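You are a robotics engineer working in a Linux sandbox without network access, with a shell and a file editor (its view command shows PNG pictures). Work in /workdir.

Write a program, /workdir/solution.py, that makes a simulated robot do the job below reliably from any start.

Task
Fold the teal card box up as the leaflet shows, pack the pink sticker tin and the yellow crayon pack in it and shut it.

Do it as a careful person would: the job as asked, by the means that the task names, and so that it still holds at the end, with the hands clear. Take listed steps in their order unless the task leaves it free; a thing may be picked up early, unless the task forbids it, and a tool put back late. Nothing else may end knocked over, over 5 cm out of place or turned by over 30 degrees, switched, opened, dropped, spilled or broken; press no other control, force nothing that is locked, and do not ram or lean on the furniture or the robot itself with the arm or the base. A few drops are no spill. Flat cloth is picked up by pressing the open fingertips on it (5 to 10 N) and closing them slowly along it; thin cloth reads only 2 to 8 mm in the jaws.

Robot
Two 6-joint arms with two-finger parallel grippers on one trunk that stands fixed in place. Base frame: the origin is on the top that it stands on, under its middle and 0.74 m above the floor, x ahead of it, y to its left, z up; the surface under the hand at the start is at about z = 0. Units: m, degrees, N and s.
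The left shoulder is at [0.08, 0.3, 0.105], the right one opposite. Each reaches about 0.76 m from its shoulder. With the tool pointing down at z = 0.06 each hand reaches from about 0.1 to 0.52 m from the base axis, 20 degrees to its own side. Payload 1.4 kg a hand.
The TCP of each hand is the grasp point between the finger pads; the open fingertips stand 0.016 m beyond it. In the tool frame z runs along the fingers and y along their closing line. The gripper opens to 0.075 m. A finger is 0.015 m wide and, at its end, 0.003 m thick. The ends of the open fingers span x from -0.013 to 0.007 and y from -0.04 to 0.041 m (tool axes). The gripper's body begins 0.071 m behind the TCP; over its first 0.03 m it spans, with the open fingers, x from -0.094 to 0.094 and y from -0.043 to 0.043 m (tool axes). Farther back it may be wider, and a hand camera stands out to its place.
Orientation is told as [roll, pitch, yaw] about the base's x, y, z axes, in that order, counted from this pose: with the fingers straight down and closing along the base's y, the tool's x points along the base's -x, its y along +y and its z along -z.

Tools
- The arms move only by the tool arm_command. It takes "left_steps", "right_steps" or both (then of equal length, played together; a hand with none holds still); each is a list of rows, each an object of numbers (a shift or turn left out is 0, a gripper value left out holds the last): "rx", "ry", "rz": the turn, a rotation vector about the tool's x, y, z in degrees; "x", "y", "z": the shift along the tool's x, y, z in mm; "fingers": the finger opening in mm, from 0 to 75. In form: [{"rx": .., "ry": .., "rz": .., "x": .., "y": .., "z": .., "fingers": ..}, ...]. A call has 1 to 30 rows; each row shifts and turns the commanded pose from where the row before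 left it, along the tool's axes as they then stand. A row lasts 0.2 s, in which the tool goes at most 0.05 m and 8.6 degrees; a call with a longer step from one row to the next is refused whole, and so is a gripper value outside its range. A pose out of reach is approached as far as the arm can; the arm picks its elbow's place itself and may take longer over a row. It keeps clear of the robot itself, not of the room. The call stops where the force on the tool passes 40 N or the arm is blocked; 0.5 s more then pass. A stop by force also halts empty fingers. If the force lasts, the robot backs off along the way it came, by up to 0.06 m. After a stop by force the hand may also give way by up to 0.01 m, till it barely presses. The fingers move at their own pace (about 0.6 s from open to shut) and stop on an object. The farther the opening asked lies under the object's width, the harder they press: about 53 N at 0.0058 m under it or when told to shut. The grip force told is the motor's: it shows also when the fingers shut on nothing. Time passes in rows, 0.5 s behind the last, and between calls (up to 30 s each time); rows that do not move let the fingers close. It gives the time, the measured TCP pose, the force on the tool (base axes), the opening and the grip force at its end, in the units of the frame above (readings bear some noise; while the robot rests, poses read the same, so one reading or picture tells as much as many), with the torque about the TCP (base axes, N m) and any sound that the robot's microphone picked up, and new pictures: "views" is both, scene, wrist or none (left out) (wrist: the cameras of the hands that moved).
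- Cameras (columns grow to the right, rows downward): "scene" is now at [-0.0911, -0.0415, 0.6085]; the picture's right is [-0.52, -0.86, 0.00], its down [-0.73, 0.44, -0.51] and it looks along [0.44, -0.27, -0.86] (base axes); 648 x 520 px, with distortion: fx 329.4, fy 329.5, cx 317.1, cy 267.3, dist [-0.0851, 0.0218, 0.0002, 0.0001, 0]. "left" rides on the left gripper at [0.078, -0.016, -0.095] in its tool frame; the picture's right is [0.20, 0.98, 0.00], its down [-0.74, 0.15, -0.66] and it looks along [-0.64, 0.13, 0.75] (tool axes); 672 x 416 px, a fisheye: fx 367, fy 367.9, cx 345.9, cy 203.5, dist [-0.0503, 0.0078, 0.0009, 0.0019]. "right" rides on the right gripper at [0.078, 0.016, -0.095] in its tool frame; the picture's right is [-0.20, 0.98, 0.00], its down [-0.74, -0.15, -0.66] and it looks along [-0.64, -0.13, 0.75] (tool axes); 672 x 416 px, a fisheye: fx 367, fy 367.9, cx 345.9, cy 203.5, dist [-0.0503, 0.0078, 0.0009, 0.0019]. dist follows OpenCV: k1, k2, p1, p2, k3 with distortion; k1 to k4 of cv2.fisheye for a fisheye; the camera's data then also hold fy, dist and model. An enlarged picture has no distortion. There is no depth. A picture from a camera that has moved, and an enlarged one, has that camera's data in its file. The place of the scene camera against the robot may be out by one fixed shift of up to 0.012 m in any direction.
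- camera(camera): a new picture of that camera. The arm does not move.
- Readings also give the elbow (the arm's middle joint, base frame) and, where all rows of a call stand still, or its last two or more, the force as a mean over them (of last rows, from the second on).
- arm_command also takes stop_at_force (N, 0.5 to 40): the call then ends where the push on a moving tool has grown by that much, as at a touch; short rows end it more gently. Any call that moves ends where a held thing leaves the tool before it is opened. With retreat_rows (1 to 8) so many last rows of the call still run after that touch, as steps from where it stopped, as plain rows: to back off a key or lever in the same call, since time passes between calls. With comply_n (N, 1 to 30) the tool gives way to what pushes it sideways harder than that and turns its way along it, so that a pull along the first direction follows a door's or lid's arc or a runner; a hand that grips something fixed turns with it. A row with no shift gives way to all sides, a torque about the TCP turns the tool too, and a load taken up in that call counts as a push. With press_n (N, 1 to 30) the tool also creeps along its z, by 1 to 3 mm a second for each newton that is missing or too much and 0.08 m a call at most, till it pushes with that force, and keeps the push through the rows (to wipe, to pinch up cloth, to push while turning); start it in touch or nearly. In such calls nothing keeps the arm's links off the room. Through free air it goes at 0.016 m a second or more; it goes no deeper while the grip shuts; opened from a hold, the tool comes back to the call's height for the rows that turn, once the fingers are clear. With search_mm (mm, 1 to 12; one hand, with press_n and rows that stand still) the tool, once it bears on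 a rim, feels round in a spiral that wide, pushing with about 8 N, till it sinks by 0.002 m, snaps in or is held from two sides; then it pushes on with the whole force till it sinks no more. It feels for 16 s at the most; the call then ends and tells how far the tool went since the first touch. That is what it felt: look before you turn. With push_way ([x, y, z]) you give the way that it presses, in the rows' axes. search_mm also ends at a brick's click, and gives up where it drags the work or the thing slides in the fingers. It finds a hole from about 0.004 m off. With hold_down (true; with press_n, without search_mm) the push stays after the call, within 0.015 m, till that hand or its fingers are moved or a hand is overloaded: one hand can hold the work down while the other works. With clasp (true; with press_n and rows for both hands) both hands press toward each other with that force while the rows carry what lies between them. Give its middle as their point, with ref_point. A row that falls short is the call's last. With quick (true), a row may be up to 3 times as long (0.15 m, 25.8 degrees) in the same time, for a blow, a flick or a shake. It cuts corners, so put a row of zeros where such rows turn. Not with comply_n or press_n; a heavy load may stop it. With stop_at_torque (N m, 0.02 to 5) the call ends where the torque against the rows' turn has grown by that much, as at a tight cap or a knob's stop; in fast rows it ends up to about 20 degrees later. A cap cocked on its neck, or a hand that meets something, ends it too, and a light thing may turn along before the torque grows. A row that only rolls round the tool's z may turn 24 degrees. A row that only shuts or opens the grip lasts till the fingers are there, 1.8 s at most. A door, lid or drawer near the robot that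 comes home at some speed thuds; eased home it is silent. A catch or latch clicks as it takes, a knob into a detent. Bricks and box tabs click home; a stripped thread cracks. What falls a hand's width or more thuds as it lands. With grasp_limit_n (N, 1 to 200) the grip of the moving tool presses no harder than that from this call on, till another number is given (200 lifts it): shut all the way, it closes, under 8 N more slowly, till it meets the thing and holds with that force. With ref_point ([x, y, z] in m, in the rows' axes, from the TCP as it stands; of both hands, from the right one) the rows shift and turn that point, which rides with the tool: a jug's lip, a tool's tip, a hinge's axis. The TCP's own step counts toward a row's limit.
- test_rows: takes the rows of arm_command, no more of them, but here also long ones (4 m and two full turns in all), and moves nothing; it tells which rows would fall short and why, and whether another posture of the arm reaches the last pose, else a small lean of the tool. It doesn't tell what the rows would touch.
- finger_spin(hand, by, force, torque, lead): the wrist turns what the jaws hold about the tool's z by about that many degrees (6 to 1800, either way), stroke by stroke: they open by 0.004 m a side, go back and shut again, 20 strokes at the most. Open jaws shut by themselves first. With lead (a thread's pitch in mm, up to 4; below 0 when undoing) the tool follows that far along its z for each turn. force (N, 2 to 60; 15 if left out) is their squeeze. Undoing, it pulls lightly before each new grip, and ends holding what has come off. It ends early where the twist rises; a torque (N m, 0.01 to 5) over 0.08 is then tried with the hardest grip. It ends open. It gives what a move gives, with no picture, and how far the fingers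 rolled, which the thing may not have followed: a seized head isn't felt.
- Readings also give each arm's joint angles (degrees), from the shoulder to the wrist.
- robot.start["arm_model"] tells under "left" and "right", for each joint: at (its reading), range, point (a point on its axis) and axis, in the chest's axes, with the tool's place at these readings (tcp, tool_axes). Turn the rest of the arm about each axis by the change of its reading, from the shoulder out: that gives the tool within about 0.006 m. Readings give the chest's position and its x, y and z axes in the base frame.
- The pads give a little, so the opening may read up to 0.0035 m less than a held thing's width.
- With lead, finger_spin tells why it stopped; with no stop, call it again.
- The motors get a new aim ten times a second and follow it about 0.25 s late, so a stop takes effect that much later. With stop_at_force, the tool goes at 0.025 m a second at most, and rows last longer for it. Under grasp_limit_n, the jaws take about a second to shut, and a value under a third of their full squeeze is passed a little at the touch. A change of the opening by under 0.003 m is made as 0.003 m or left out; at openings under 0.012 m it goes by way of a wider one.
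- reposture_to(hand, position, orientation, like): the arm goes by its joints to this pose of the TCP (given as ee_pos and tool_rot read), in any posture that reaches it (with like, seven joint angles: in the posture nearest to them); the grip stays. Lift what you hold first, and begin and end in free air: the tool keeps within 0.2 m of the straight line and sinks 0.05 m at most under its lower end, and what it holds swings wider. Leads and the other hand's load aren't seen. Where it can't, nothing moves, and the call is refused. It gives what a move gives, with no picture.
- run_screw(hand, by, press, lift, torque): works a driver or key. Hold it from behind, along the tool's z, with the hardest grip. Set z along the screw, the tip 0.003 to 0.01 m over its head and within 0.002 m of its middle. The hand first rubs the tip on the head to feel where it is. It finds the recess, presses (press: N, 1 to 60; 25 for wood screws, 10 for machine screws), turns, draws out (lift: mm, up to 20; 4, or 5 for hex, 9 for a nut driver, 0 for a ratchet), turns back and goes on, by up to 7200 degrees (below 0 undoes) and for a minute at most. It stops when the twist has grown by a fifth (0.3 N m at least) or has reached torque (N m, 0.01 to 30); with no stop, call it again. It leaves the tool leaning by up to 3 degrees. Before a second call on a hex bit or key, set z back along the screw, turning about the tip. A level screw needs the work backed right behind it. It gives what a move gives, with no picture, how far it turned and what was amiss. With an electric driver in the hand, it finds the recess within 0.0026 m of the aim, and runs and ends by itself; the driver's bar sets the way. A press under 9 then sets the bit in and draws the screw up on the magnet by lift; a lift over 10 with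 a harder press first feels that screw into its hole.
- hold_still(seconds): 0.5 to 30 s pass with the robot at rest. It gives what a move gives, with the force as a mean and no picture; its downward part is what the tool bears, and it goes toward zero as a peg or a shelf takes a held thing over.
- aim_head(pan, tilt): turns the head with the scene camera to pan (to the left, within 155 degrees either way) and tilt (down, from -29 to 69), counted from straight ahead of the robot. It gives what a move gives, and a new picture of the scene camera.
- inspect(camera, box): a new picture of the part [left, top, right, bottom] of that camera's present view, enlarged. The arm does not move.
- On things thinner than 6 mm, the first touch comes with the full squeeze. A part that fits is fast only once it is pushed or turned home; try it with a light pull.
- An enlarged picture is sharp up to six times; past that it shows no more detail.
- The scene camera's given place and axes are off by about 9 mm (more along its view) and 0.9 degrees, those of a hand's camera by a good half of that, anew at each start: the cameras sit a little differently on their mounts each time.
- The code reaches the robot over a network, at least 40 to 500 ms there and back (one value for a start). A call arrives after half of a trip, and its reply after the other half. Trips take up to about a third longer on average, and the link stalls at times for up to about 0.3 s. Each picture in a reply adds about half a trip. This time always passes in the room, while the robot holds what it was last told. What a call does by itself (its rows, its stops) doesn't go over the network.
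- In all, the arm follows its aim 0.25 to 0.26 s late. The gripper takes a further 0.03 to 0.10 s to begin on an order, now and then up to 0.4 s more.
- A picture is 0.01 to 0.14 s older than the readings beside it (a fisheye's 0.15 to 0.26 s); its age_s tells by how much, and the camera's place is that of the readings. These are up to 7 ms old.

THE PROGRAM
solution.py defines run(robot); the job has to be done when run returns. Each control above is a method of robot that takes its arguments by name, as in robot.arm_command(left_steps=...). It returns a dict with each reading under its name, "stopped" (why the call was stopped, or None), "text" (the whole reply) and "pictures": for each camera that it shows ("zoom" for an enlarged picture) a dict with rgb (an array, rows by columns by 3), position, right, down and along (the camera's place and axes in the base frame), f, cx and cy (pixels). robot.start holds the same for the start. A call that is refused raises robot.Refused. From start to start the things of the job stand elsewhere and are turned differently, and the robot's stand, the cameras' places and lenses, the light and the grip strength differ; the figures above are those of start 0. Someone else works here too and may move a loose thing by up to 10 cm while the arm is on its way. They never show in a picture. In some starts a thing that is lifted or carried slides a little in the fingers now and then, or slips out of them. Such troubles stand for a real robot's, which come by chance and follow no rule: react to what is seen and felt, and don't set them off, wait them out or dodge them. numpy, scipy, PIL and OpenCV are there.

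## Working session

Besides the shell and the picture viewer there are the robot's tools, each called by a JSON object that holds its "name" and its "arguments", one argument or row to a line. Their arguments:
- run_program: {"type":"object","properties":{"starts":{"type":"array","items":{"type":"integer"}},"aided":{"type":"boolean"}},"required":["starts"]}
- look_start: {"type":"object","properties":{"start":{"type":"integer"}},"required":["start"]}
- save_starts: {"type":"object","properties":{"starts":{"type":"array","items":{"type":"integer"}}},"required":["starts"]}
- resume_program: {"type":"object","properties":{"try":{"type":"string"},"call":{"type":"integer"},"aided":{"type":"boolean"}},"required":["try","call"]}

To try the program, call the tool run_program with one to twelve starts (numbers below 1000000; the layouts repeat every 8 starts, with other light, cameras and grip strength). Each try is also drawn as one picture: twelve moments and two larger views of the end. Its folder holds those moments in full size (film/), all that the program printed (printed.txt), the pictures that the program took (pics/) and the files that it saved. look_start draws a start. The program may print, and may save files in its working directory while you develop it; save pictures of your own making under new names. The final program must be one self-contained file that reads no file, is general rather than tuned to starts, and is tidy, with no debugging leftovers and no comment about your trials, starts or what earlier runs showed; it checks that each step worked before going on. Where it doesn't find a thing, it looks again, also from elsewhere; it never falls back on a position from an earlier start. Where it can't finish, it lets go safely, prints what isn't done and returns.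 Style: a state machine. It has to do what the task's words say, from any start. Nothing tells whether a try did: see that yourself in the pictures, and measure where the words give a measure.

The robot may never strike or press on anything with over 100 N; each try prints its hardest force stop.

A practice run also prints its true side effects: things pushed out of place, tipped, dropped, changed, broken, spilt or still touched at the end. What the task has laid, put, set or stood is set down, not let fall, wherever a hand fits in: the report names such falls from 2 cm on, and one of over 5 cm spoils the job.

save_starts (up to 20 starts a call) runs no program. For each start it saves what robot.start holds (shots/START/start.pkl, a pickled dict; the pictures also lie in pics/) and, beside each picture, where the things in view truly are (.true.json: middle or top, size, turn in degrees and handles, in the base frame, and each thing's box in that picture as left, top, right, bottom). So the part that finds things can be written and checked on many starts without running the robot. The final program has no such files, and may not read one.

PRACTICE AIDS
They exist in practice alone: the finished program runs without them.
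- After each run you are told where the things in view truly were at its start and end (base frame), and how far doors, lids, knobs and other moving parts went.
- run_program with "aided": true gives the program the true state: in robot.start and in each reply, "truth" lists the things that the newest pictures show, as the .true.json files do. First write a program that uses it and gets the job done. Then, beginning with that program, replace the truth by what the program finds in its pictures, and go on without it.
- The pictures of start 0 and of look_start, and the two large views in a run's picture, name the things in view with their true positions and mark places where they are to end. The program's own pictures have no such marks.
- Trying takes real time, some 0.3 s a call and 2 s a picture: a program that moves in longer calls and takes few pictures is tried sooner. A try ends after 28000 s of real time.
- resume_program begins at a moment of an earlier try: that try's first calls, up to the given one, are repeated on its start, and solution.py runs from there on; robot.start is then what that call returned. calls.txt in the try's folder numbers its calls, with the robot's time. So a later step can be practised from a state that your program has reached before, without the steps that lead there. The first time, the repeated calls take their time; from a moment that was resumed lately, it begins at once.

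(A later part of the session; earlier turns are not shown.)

```bash
cd /workdir; ls; wc -l src/*.py dev/*.py; cat dev/m.sh dev/o.sh dev/st.sh; cat src/a_geom.py
```

```text
__pycache__
dev
pics
runs
shots
solution.py
src
start0
   348 src/a_geom.py
   131 src/b_rig.py
   483 src/c_sight.py
   164 src/d_plan.py
   264 src/e_strokes.py
   185 src/f_job.py
    29 dev/cam.py
    22 dev/e1.py
     6 dev/e10.py
    36 dev/e11.py
    25 dev/e2.py
    23 dev/e3.py
    20 dev/e4.py
    15 dev/e5.py
    24 dev/e6.py
    25 dev/e7.py
     4 dev/e8.py
    17 dev/e9.py
    37 dev/kin.py
    30 dev/kin2.py
    76 dev/lib0.py
    72 dev/lib1.py
    89 dev/lib2.py
    15 dev/mont.py
    10 dev/off.py
    70 dev/p1.py
    40 dev/p2.py
    21 dev/t.py
     8 dev/t1.py
    20 dev/t2.py
    74 dev/t3.py
    13 dev/t4.py
    25 dev/t5.py
    11 dev/t6.py
    21 dev/t7.py
   123 dev/truth.py
    30 dev/v.py
    47 dev/vis0.py
  2653 total
#!/bin/bash
cd /workdir; cat src/a_geom.py src/b_rig.py src/c_sight.py src/d_plan.py src/e_strokes.py src/f_job.py dev/truth.py "$@" > solution.py; python3 -m py_compile solution.py
#!/bin/bash
cd /workdir; d=$(ls -d runs/* | tail -1); echo $d; cat $d/out.txt; tail -15 $d/printed.txt
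#!/bin/bash
# st.sh RUN N : embed that run's state_N.pkl
cd /workdir; echo "STATE='$(base64 -w0 runs/$1/state_$2.pkl)'" >> solution.py
import functools
import itertools
import math
import re

import cv2
import numpy as np
from scipy.spatial import ConvexHull, cKDTree
from scipy.spatial.transform import Rotation

HANDS = ("left", "right")
OTHER = {"left": "right", "right": "left"}


# ---------------------------------------------------------------- frames (4 x 4, mm, degrees)

def shift(x=0.0, y=0.0, z=0.0):
    frame = np.eye(4)
    frame[:3, 3] = x, y, z
    return frame


def spin(axis, angle):
    i, j = {"x": (1, 2), "y": (2, 0), "z": (0, 1)}[axis]
    c, s = math.cos(math.radians(angle)), math.sin(math.radians(angle))
    frame = np.eye(4)
    frame[i, i], frame[i, j], frame[j, i], frame[j, j] = c, -s, s, c
    return frame


def twist(vector):
    """Frame from a rotation vector and a shift."""
    frame = shift(*vector[3:6])
    frame[:3, :3] = cv2.Rodrigues(np.radians(vector[:3]))[0]
    return frame


def untwist(frame):
    return np.r_[Rotation.from_matrix(frame[:3, :3]).as_rotvec(degrees=True), frame[:3, 3]]


def inverse(frame):
    out = np.eye(4)
    out[:3, :3] = frame[:3, :3].T
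    out[:3, 3] = -out[:3, :3] @ frame[:3, 3]
    return out


def carry(frame, points):
    return np.asarray(points, float) @ frame[:3, :3].T + frame[:3, 3]


def planar(x, y, yaw):
    return shift(x, y) @ spin("z", yaw)


def unplanar(frame):
    return np.array([frame[0, 3], frame[1, 3], math.degrees(math.atan2(frame[1, 0], frame[0, 0]))])


def between(a, b, step, turn):
    """Poses from a (left out) to b, at most step mm and turn degrees apart."""
    change = untwist(inverse(a) @ b)
    count = math.ceil(max(np.linalg.norm(change[3:]) / step, np.linalg.norm(change[:3]) / turn, 0.5) - 1e-6)
    return [a @ twist(change * (i + 1) / count) for i in range(count)]


def unit(vector):
    return vector / (np.linalg.norm(vector, axis=-1, keepdims=True) + 1e-12)


def dot(a, b):
    return (a * b).sum(-1)


def cross(a, b):
    return a[..., [1, 2, 0]] * b[..., [2, 0, 1]] - a[..., [2, 0, 1]] * b[..., [1, 2, 0]]


# ---------------------------------------------------------------- the arms

FOOT = {"left": np.array([60.0, 300.0, 0.0]), "right": np.array([60.0, -300.0, 0.0])}
SHOULDER_OUT, SHOULDER_UP = 20.0, 105.0
UPPER_ARM, FOREARM, WRIST_LINK, ELBOW_BEND = 264.0, 252.2, 73.9, math.radians(13.76)
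WRIST_IN_TOOL = np.array([-44.1, 0.0, -166.5])
JOINT_RANGE = np.array([[-148, 148], [-88, 118], [29, 175], [-88, 88], [-88, 88], [-118, 118]], float)
UP = np.array([0.0, 0.0, 1.0])
DOWN = np.diag([-1.0, 1.0, -1.0, 1.0])
TIP = 16.0
WIDE = 75.0


def arm_plane(azimuth):
    c, s = np.cos(azimuth), np.sin(azimuth)
    return np.stack([c, s, 0 * c], -1), np.stack([-s, c, 0 * c], -1)


def joints_for(hand, pose):
    """Joint angles for one tool pose or a stack of them."""
    x, z = pose[..., :3, 0], pose[..., :3, 2]
    wrist = pose[..., :3, 3] + pose[..., :3, :3] @ WRIST_IN_TOOL - FOOT[hand]
    azimuth = np.arctan2(wrist[..., 1], wrist[..., 0])
    out, side = arm_plane(azimuth)
    pitch = np.arctan2(dot(z, out), z[..., 2]) % (2 * np.pi)
    normal = out * np.cos(pitch)[..., None] - UP * np.sin(pitch)[..., None]
    reach = dot(wrist, out) - SHOULDER_OUT - WRIST_LINK * np.sin(pitch)
    height = wrist[..., 2] - SHOULDER_UP - WRIST_LINK * np.cos(pitch)
    elbow = np.arccos(np.clip((reach ** 2 + height ** 2 - UPPER_ARM ** 2 - FOREARM ** 2) / (2 * UPPER_ARM * FOREARM), -1, 1))
    shoulder = np.arctan2(reach, height) - np.arctan2(FOREARM * np.sin(elbow), UPPER_ARM + FOREARM * np.cos(elbow))
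    return np.degrees(np.stack([azimuth, shoulder, elbow + ELBOW_BEND, pitch - shoulder - elbow - ELBOW_BEND,
                                np.arcsin(np.clip(dot(z, side), -1, 1)),
                                np.arctan2(dot(x, cross(z, normal)), dot(x, normal))], -1))


def chain(hand, joints):
    """Tool pose, and for upper arm, forearm and wrist link the root, the direction and the inward normal."""
    q = np.radians(joints)[..., None]
    out, side = arm_plane(q[..., 0, 0])
    q2, q3, q4, q5, q6 = (q[..., i, :] for i in range(1, 6))
    root, links = FOOT[hand] + out * SHOULDER_OUT + UP * SHOULDER_UP, []
    for length, angle in (UPPER_ARM, q2), (FOREARM, q2 + q3 - ELBOW_BEND), (WRIST_LINK, q2 + q3 + q4):
        along, normal = out * np.sin(angle) + UP * np.cos(angle), out * np.cos(angle) - UP * np.sin(angle)
        links.append(np.stack([root, along, normal], -2))
        root = root + length * along
    z = along * np.cos(q5) + side * np.sin(q5)
    x = normal * np.cos(q6) + cross(z, normal) * np.sin(q6)
    pose = np.zeros(z.shape[:-1] + (4, 4))
    pose[..., :3, :3] = np.stack([x, cross(z, x), z], -1)
    pose[..., :3, 3] = root - pose[..., :3, :3] @ WRIST_IN_TOOL
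    pose[..., 3, 3] = 1.0
    return pose, links


def pose_at(hand, joints):
    return chain(hand, joints)[0]


def joint_room(joints):
    return np.minimum(joints - JOINT_RANGE[:, 0], JOINT_RANGE[:, 1] - joints).min(-1)


# Balls that cover the robot, the radius last: x, y from the pad, z for a finger; x, y, z for the left hand; along and inward for a link.
FINGER_BALLS = np.array([[0, 2, 11, 5], [-2, 3, 2, 7], [-6, 4, -9, 9], [-18, 5, -14, 8], [-6, 8, -27, 12], [-30, 8, -30, 12],
                         [-8, 13, -48, 15], [-35, 13, -50, 15], [-60, 13, -54, 13]], float)
HAND_BALLS = np.array([[x, y, -78, 17] for x in (-80, -44, -8) for y in (-30, 0, 30)]
                      + [[-44, 0, -105, 32], [-44, 0, -135, 32], [15, -5, -95, 12], [48, -10, -100, 12], [85, -17, -104, 22]], float)
LINK_BALLS = [np.array([[0, 0, 42], [55, 0, 42], [110, 0, 38], [165, 0, 38], [215, 0, 40], [264, 0, 48]], float),
              np.array([[40, -45, 40], [95, -40, 36], [150, -30, 34], [200, -18, 34], [252, 0, 38]], float),
              np.array([[37, -25, 36], [74, 0, 36], [74, -45, 34]], float)]
FINGER_COUNT = 2 * len(FINGER_BALLS)
HAND_COUNT = FINGER_COUNT + len(HAND_BALLS)
BALL_RADII = np.concatenate([FINGER_BALLS[:, 3], FINGER_BALLS[:, 3], HAND_BALLS[:, 3], *(link[:, 2] for link in LINK_BALLS)])


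def hand_balls(poses, gap, camera_side):
    finger = FINGER_BALLS[:, :3] + [0, gap / 2, 0]
    local = np.vstack([finger, finger * [1, -1, 1], HAND_BALLS[:, :3] * np.where(HAND_BALLS[:, :1] > 0, [1, camera_side, 1], 1)])
    return local @ poses[..., :3, :3].swapaxes(-1, -2) + poses[..., None, :3, 3]


def balls(hand, joints, gap):
    """Centres of the balls that cover an arm, for a stack of joint angles."""
    pose, links = chain(hand, joints)
    return np.concatenate([hand_balls(pose, gap, 1 if hand == "left" else -1)]
                          + [link[:, :1] + cover[:, :2] @ link[:, 1:] for link, cover in zip(links, LINK_BALLS)], 1)


def fingertip(frame, flip, offset=0.0):
    """Tool pose with the fingers along the frame's -z, closing along its y, their middle offset along y from its origin."""
    return frame @ shift(0, offset, TIP) @ spin("z", 0 if flip > 0 else 180) @ DOWN


# ---------------------------------------------------------------- the box

# Each panel has a frame on its crease: x along the crease, y out over the panel, z off its inner face.
# name: (parent, crease middle x, y, direction, outline)
def mirrored(half):
    return half + [(-x, y) for x, y in half[::-1]]


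def ear(way):
    return [(way * x, y) for x, y in [(-26.2, 0), (-26.2, 60.8), (16.2, 60.8), (26.1, 40.6), (26.1, 0)]]


def wing(way):
    return [(way * x, y) for x, y in [(-70.2, 0), (-68, 9.2), (-61.2, 19.2), (-49.9, 28.9), (-34.2, 38.9), (-14.9, 48.8),
                                      (50.8, 48.8), (70.3, 0)]]


SIDE = mirrored([(79.5, 0), (79.5, 56.7)])
PANELS = {
    "base": (None, 0, 0, 0, mirrored([(91.5, -81.5), (91.5, 81.5)])),
    "right side": ("base", 91.5, 0, -90, SIDE),
    "left side": ("base", -91.5, 0, 90, SIDE),
    "right front ear": ("right side", 78.2, 28.7, -90, ear(-1)),
    "right back ear": ("right side", -78.2, 28.7, 90, ear(1)),
    "left front ear": ("left side", -78.2, 28.7, 90, ear(1)),
    "left back ear": ("left side", 78.2, 28.7, -90, ear(-1)),
    "front wall": ("base", 0, -81.4, 180, mirrored([(92, 0), (92, 58)])),
    "wall top": ("front wall", 0, 58, 0, mirrored([(87.7, 0), (87.7, 6.8)])),
    "inner wall": ("wall top", 0, 6.8, 0, mirrored([(87.5, 0), (85, 57.8), (67.2, 57.8), (65.6, 60.8), (34.2, 60.8), (32.2, 57.8)])),
    "back wall": ("base", 0, 81.6, 0, mirrored([(90.5, 0), (90.5, 58.2)])),
    "lid": ("back wall", 0, 58.2, 0, mirrored([(87, 0), (87, 153.2)])),
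    "right lid wing": ("lid", 87, 77, -90, wing(-1)),
    "left lid wing": ("lid", -87, 77, 90, wing(1)),
    "lid flap": ("lid", 0, 153.2, 0, mirrored([(81.5, 0), (70, 50.7)])),
}
CARD = 3.0
HOME = np.eye(4)
CREASE = {name: shift(x, y) @ spin("z", way) for name, (_, x, y, way, _) in PANELS.items()}
OUTLINE = {name: np.array(panel[4], float) for name, panel in PANELS.items()}
EDGE = {name: outline[:, 1].max() for name, outline in OUTLINE.items()} | {"inner wall": 57.8}


class Box:
    """Where the box lies and how far each crease is folded."""

    def __init__(self, place, folds=None):
        self.place = place
        self.folds = dict.fromkeys(PANELS, 0.0) | (folds or {})

    def changed(self, place=None, folds=None):
        return Box(self.place if place is None else place, self.folds | (folds or {}))

    def frames(self):
        frames = {None: self.place @ shift(z=CARD / 2)}
        for name, panel in PANELS.items():
            frames[name] = frames[panel[0]] @ CREASE[name] @ spin("x", self.folds[name])
        del frames[None]
        return frames

    def crease(self, name):
        """The panel's frame as it would be with its own crease flat."""
        return self.frames()[name] @ spin("x", -self.folds[name])

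    def corners(self):
        return {name: carry(frame, np.c_[OUTLINE[name], np.zeros(len(OUTLINE[name]))]) for name, frame in self.frames().items()}

    def blocks(self, skip=()):
        """The panels that stand up from the table, as (frame, half sizes)."""
        out, corners = [], self.corners()
        for name, frame in self.frames().items():
            if name not in skip and corners[name][:, 2].max() > 6:
                low, high = OUTLINE[name].min(0), OUTLINE[name].max(0)
                out.append((frame @ shift(*(low + high) / 2), np.r_[(high - low) / 2, CARD / 2]))
        return out


# ---------------------------------------------------------------- keeping clear

MAST_ROOM, MAST_LEAN = 42.0, 0.1
FOOT_PLATE = np.array([48.0, 112.0, 48.0])
IS_LINK = np.arange(len(BALL_RADII)) >= HAND_COUNT
GUARDED_RADII = BALL_RADII + np.r_[np.zeros(len(BALL_RADII) - 2), 4, 9]
ARM_ROOM = (GUARDED_RADII[:, None] + GUARDED_RADII + np.where(IS_LINK[:, None] | IS_LINK, 20.0, 6.0)).astype(np.float32)


def arms_apart(mine, theirs):
    """Least distance between each of a stack of one arm's covers and one cover of the other arm."""
    square = dot(mine, mine)[..., None] + dot(theirs, theirs)[:, None] - 2 * mine @ theirs.transpose(0, 2, 1)
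    return (np.sqrt(np.maximum(square, 0)) - ARM_ROOM).min((1, 2, 3))


class Room:
    """What an arm keeps clear of: blocks (frame, half sizes), the table, the robot's body and the other arm."""

    def __init__(self, blocks, offsets, other=None):
        self.blocks, self.offsets, self.other = blocks, offsets, other
        self.frames = np.array([inverse(frame)[:3] for frame, _ in blocks]).reshape(-1, 3, 4)
        self.halves = np.array([half for _, half in blocks]).reshape(-1, 3)

    def including(self, blocks, other=None):
        return Room(self.blocks + blocks, self.offsets, other)

    def distance(self, points):
        if not len(self.frames):
            return np.full(points.shape[:-1], np.inf)
        local = (points @ self.frames[:, :, :3].reshape(-1, 3).T).reshape(*points.shape[:-1], -1, 3) + self.frames[:, :, 3]
        outside = np.abs(local) - self.halves
        return (np.linalg.norm(np.maximum(outside, 0), axis=-1) + np.minimum(outside.max(-1), 0)).min(-1)

    def covers(self, hand, joints, gap):
        """For each row of joint angles, the arm's balls as they lie and as the robot, which guards itself, reads them."""
        joints = np.atleast_2d(joints)
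        return np.stack([balls(hand, joints, gap), balls(hand, joints - self.offsets[hand], gap)], 1)

    def joint_room(self, hand, joints):
        return np.minimum(joint_room(joints) + 1, joint_room(joints - self.offsets[hand]))

    def clearance(self, hand, joints, gap, touching=False):
        """Least distance for each row of joint angles; with touching, the fingers may meet the table."""
        covers = self.covers(hand, joints, gap)
        true, read = covers[:, 0], covers[:, 1]
        height = true[..., 2] + np.where(np.arange(len(BALL_RADII)) < FINGER_COUNT, 100.0 * touching, 0.0)
        mast = np.hypot(read[..., 0] + MAST_LEAN * read[..., 2], read[..., 1]) - MAST_ROOM
        distance = np.minimum(np.minimum(height, mast), self.distance(true))
        grip = read[:, :HAND_COUNT]
        own = np.linalg.norm(grip[:, :, None] - read[:, None, HAND_COUNT:HAND_COUNT + 5], axis=-1).min(-1) - 66
        foot = np.linalg.norm(np.maximum(np.abs(grip - FOOT[hand]) - FOOT_PLATE, 0), axis=-1)
        distance[:, :HAND_COUNT] = np.minimum(distance[:, :HAND_COUNT], np.minimum(own, foot))
        least = np.minimum((distance - BALL_RADII).min(1), 4 * self.joint_room(hand, joints))
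        return least if self.other is None else np.minimum(least, arms_apart(covers, self.other))


def joint_line(a, b, step=2.5):
    return np.linspace(a, b, int(np.abs((b - a) * [1.3, 1.3, 1, 0.7, 0.7, 0.5]).max() / step) + 2)


def find_way(room, hand, start, goal, gap, want=14.0):
    """Joint angles that lead from start to goal clear of the room, or None."""
    ends = np.array([start, goal])
    at_ends = np.minimum(room.clearance(hand, ends, gap) - 1.5, want)

    def free(a, b):
        line = joint_line(a, b)
        away = np.abs(line[:, None] - ends).max(-1)
        return (room.clearance(hand, line, gap) >= np.minimum(want, (at_ends + 0.8 * np.maximum(away - 2, 0)).min(1))).all()

    def shortened(way):
        out, i = [way[0]], 0
        while i < len(way) - 1:
            i = next((j for j in range(len(way) - 1, i + 1, -1) if free(way[i], way[j])), i + 1)
            out.append(way[i])
        return out

    if free(start, goal):
        return [start, goal]
    for rise in (40, 80, 140):
        lifted = np.clip(joints_for(hand, shift(z=rise) @ pose_at(hand, ends)), JOINT_RANGE[:, 0] + 7, JOINT_RANGE[:, 1] - 7)
        way = [start, *lifted, goal]
        if all(free(a, b) for a, b in zip(way, way[1:])):
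            return shortened(way)
    chance = np.random.default_rng(0)
    trees = [[[start]], [[goal]]]
    low = np.maximum(ends.min(0) - [35, 45, 45, 60, 50, 40], JOINT_RANGE[:, 0] + 4)
    high = np.minimum(ends.max(0) + [35, 15, 30, 30, 50, 40], JOINT_RANGE[:, 1] - 4)
    for turn in range(1500):
        mine, theirs = trees[turn % 2], trees[1 - turn % 2]
        target = chance.uniform(low, high)
        branch = min(mine, key=lambda way: np.linalg.norm(way[-1] - target))
        target = branch[-1] + unit(target - branch[-1]) * chance.uniform(8, 45)
        if free(branch[-1], target):
            mine.append(branch + [target])
            nearest = min(theirs, key=lambda way: np.linalg.norm(way[-1] - target))
            if free(target, nearest[-1]):
                way = mine[-1] + nearest[::-1]
                return shortened(way if turn % 2 == 0 else way[::-1])
    return None
```

```bash
cd /workdir; cat src/b_rig.py src/d_plan.py
```

```text
# ---------------------------------------------------------------- driving the arms

class Hitch(Exception):
    """A step did not go as planned."""


ROW_KEYS = ("rx", "ry", "rz", "x", "y", "z")


class Arm:
    """One arm. Poses are true ones: the offsets found for its joints stand between them and the readings."""

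    def __init__(self, rig, hand):
        self.rig, self.hand = rig, hand
        self.offsets = rig.offsets[hand]
        self.command = self.reading()
        self.command_known = False

    def other(self):
        return self.rig.arms[OTHER[self.hand]]

    def reading(self):
        reply = self.rig.reply
        pose = shift(*np.array(reply[self.hand + "_ee_pos"]) * 1000)
        pose[:3, :3] = Rotation.from_euler("xyz", reply[self.hand + "_tool_rot"], degrees=True).as_matrix() @ DOWN[:3, :3]
        return pose

    def joints(self):
        return joints_for(self.hand, self.reading()) + self.offsets

    def pose(self):
        return pose_at(self.hand, self.joints())

    def aim(self):
        return pose_at(self.hand, joints_for(self.hand, self.command) + self.offsets)

    def gap(self):
        return self.rig.reply[self.hand + "_finger_gap"] * 1000

    def torque(self):
        return np.array(self.rig.reply[self.hand + "_ft_torque"])

    def play(self, poses, gaps=None, push=-UP, **options):
        """Go through the poses, a row for each. Card that slides out from between the fingers is no reason to stop."""
        gaps = [gaps] * len(poses) if np.ndim(gaps) == 0 else gaps
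        ahead = list(zip(pose_at(self.hand, joints_for(self.hand, np.array(poses)) - self.offsets), gaps))
        while ahead:
            steps, last = [], self.command
            for pose, gap in ahead:
                steps += [(step, gap) for step in between(last, pose, 48, 8.4)]
                last = pose
            rows = [dict(zip(ROW_KEYS, map(float, untwist(inverse(start) @ step))))
                    | ({} if gap is None else {"fingers": float(np.clip(gap, 0, WIDE))})
                    for start, (step, gap) in zip([self.command] + [step for step, _ in steps], steps[:30])]
            if "press_n" in options:
                options["push_way"] = [float(v) for v in push @ self.command[:3, :3]]
            reply = self.rig.ask("arm_command", **{self.hand + "_steps": rows}, **options)
            trouble = reply["stopped"] or next((value for key, value in reply.items() if "out of reach" in key), None)
            if trouble:
                self.command, self.command_known = self.reading(), False
                slid = re.search(r"row (\d+).*left the tool", trouble)
                if not slid:
                    raise Hitch(f"{self.hand} arm: {trouble}")
                P(trouble)
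                ahead = steps[int(slid[1]):]
                continue
            self.command, ahead = steps[len(rows) - 1][0].copy(), steps[len(rows):]
            if "press_n" in options:
                self.command[:3, 3] += push * ((self.reading() - self.command)[:3, 3] @ push)
                self.command_known = False
        return self.rig.reply

    def move(self, poses, gap=None, step=20.0, turn=5.0, **options):
        """Go through the poses along straight lines."""
        starts = [self.aim(), *poses]
        self.play([pose for a, b in zip(starts, poses) for pose in between(a, b, step, turn)], gap, **options)

    def stay(self, rows, gap=None, **options):
        return self.play([self.aim()] * rows, gap, **options)

    def rise(self, height, gap=None, step=12.0):
        self.move([shift(z=height) @ self.aim()], gap, step)

    def resync(self):
        """Pressing moves the commanded pose by an untold amount; in free air, set it anew."""
        if self.command_known:
            return
        pose = self.reading()
        turn = Rotation.from_matrix(pose[:3, :3] @ DOWN[:3, :3]).as_euler("xyz", degrees=True)
        try:
            self.rig.ask("reposture_to", hand=self.hand, position=[float(v) for v in pose[:3, 3] / 1000],
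                         orientation=[float(v) for v in turn], like=self.rig.reply[self.hand + "_joint angles"])
            self.command, self.command_known = pose, True
        except Hitch as hitch:
            P(hitch)
            self.command[2, 3] = pose[2, 3]

    def travel(self, goal, room, gap=None, **options):
        """Go to a pose or to joint angles by a way that is clear."""
        self.resync()
        goal = joints_for(self.hand, goal) if goal.ndim == 2 else goal
        start = joints_for(self.hand, self.aim())
        if np.abs(goal - start).max() < 1.5 and gap is None:
            return
        other = self.other()
        room = room.including([], room.covers(other.hand, other.joints(), other.gap())[0])
        way = find_way(room, self.hand, start, goal, max(self.gap(), gap or 0))
        if way is None:
            raise Hitch(f"no clear way for the {self.hand} arm")
        self.play(pose_at(self.hand, np.vstack([joint_line(a, b, 5.0)[1:] for a, b in zip(way, way[1:])])), gap, **options)


class Rig:
    """The robot, its newest readings and its two arms."""

    def __init__(self, robot):
        self.robot, self.reply, self.clicks = robot, robot.start, 0
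        self.offsets = {hand: np.zeros(6) for hand in HANDS}
        self.arms = {hand: Arm(self, hand) for hand in HANDS}

    def ask(self, control, **arguments):
        try:
            reply = getattr(self.robot, control)(**arguments)
        except self.robot.Refused as refusal:
            raise Hitch(f"{control} refused: {refusal}") from refusal
        if "left_ee_pos" in reply:
            self.reply = reply
        self.clicks += str(reply.get("heard")).count("click")
        return reply


# ---------------------------------------------------------------- choosing how to do a stroke

GOOD_ENOUGH, WORKABLE = 6.0, -12.0
FLIPS = (1, -1)


def worth(clearance):
    return np.interp(clearance, [-100, 0, 6, 20], [-500, -40, 8, 20])


def holds_at(spots, height=CARD, yaws=range(0, 360, 30)):
    """Ways to press shut fingertips on the spots (x, y, cost)."""
    slants = ((14, 0, 0), (0, 0, 1.5), (27, 0, 2.5), (14, 16, 2), (14, -16, 2))
    return [(cost + extra, fingertip(shift(x, y, height) @ spin("z", yaw) @ spin("x", lean) @ spin("y", -tilt), 1))
            for x, y, cost in spots for yaw in yaws for tilt, lean, extra in slants]


def grips_on(box, walls, places=(-40, 0, 40)):
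    """Ways to take one of these standing walls between the pads, from above."""
    frames = box.changed(HOME).frames()
    return [(abs(x) * 0.04 + abs(tilt) * 0.15, fingertip(frames[wall] @ shift(x, 32, 0) @ spin("x", -90) @ spin("y", tilt), flip))
            for wall in walls for x in places for tilt in (-25, -12, 0, 12, 25) for flip in FLIPS]


class Hold:
    """A way for the second hand to help. gap: its opening; touched: panels it may meet; span: how many of the
    working hand's last key poses it is there for."""
    gap, touched, span = 0.0, (), None

    def __init__(self, options):
        self.costs, self.poses = map(np.array, zip(*options))

    def weed(self, blocks, working):
        """Drop the options that are in the way of the box or of the working hand, wherever the box lies."""
        holding = hand_balls(self.poses, self.gap, 0)
        clear = (Room(blocks, None).distance(holding) - BALL_RADII[:HAND_COUNT]).min(1)
        apart = np.linalg.norm(holding[:, FINGER_COUNT:, None] - working, axis=-1).min((1, 2))
        kept = np.argsort(self.costs - worth(clear) - 0.1 * np.minimum(apart, 130))[:260]
        self.costs, self.poses = self.costs[kept], self.poses[kept]


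class Press(Hold):
    """Hold the box with shut fingertips pressed on its flat parts."""

    def __init__(self, spots, force=18):
        super().__init__(holds_at(spots))
        self.force = force

    def take(self, job, arm, pose):
        arm.travel(shift(z=30) @ pose, job.room(), 0)
        arm.move([shift(z=5) @ pose])
        arm.stay(7, press_n=self.force, hold_down=True)
        show(arm, "hold")

    def leave(self, arm):
        arm.rise(25, step=8)


class Clamp(Hold):
    """Hold the box by a side wall, upright, so that the front wall comes to a stop against it."""
    gap, touched = 30.0, ("right side", "left side")

    def __init__(self, box):
        super().__init__(grips_on(box.changed(folds=dict.fromkeys(self.touched, 92)), self.touched, (-45, -20, 0, 20, 45)))

    def take(self, job, arm, pose):
        arm.travel(pose @ shift(z=-45), job.room(), 40)
        job.register(arm)
        arm.move([pose @ shift(z=-40), shift(z=2) @ pose])
        arm.stay(3, 0, grasp_limit_n=200)
        if arm.gap() > 8:
            raise Hitch("the side is not between the pads")
        arm.stay(5, press_n=12, hold_down=True)
        show(arm, "hold")

    def leave(self, arm):
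        arm.stay(2, self.gap)
        arm.move([arm.aim() @ shift(z=-50)])


class Seat(Hold):
    """Press on the top of the double front wall, which drives its tabs into their slots."""
    touched, span = ("front wall", "wall top", "inner wall"), 1

    def __init__(self):
        super().__init__(holds_at([(x, -76, abs(x) * 0.01) for x in (-75, -50, 50, 75)], 83, (60, 90, 120, 240, 270, 300)))

    def take(self, job, arm, pose):
        arm.travel(pose, job.room(), 0)
        arm.move([shift(z=-15) @ pose])

    @staticmethod
    def push(arm, force):
        arm.stay(9, press_n=force, hold_down=True)
        show(arm, "pressed")

    def leave(self, arm):
        arm.rise(30, step=8)


class Stroke:
    """Work on the box by one hand, while the other may help. Poses are in the box's frame.

    ways: (cost, key poses, settings); gap: the fingers' opening; touched: panels that the working hand may meet;
    holds: what the other hand does, in turn; folds: the creases' angles at the stroke's far end.
    """

    def __init__(self, box, ways, gap, touched, holds=(), folds=None):
        self.box, self.gap, self.touched, self.holds, self.folds = box, gap, touched, holds, folds
        ways = sorted(ways, key=lambda way: way[0])
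        self.costs, self.poses = np.array([way[0] for way in ways]), np.array([way[1] for way in ways])
        self.settings = [way[2] for way in ways]
        for hold in holds:
            working = hand_balls(self.poses[:2], gap, 0)[:, :, FINGER_COUNT:-3].mean(0).reshape(-1, 3)
            hold.weed(self.in_the_way(hold, box.changed(HOME)), working)

    def in_the_way(self, hold, box):
        return box.blocks(hold.touched) + box.changed(folds=self.folds).blocks(set(PANELS) - set(self.touched) | set(hold.touched))

    @staticmethod
    def ranked(room, hand, poses, costs, gap, most):
        """Clearances, indices and joint angles of the reachable ones among the pose lists, the best first."""
        joints = joints_for(hand, poses)
        chosen = np.flatnonzero(room.joint_room(hand, joints).min(1) > 0.5)[:most]
        if not len(chosen):
            return [], [], []
        clear = room.clearance(hand, joints[chosen].reshape(-1, 6), gap, True).reshape(len(chosen), -1).min(1)
        order = np.argsort(costs[chosen] - worth(clear))
        return clear[order], chosen[order], joints[chosen[order]]

    def best(self, place, around, least=-np.inf):
        """(score, working hand, settings, the other hand's poses) with the box at that place; no hand if none beats least."""
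        box, best = self.box.changed(place), (least, None, None, None)
        room = around.including(box.blocks(self.touched))
        for hand in HANDS:
            helps = None
            for clear, index, joints in list(zip(*self.ranked(room, hand, place @ self.poses, self.costs, self.gap, 100)))[:24]:
                cost, poses = self.costs[index], []
                if worth(clear) - cost <= best[0]:
                    break
                if helps is None:
                    helps = [self.helps(hold, OTHER[hand], box, around) for hold in self.holds]
                if None in helps:
                    break
                working = room.covers(hand, joints[::-1], self.gap).astype(np.float32)
                for hold, (clears, chosen, covers) in zip(self.holds, helps):
                    clears, costs = np.minimum(clears, clear), cost + hold.costs[chosen]
                    for cover in working[:hold.span]:
                        hopeful = worth(clears) - costs > best[0]
                        if hopeful.any():
                            clears[hopeful] = np.minimum(clears[hopeful], arms_apart(covers[hopeful], cover))
                    pick = (worth(clears) - costs).argmax()
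                    clear, cost, poses = clears[pick], costs[pick], poses + [place @ hold.poses[chosen[pick]]]
                if worth(clear) - cost > best[0]:
                    best = (worth(clear) - cost, hand, self.settings[index], poses)
        return best

    def helps(self, hold, hand, box, around):
        """Clearances, indices and covers of the hold's options that this hand can reach, or None."""
        room = around.including(self.in_the_way(hold, box))
        clear, chosen, joints = self.ranked(room, hand, (box.place @ hold.poses)[:, None], hold.costs, hold.gap, 130)
        return (clear, chosen, room.covers(hand, joints[:, 0], hold.gap).astype(np.float32)) if len(chosen) else None
```

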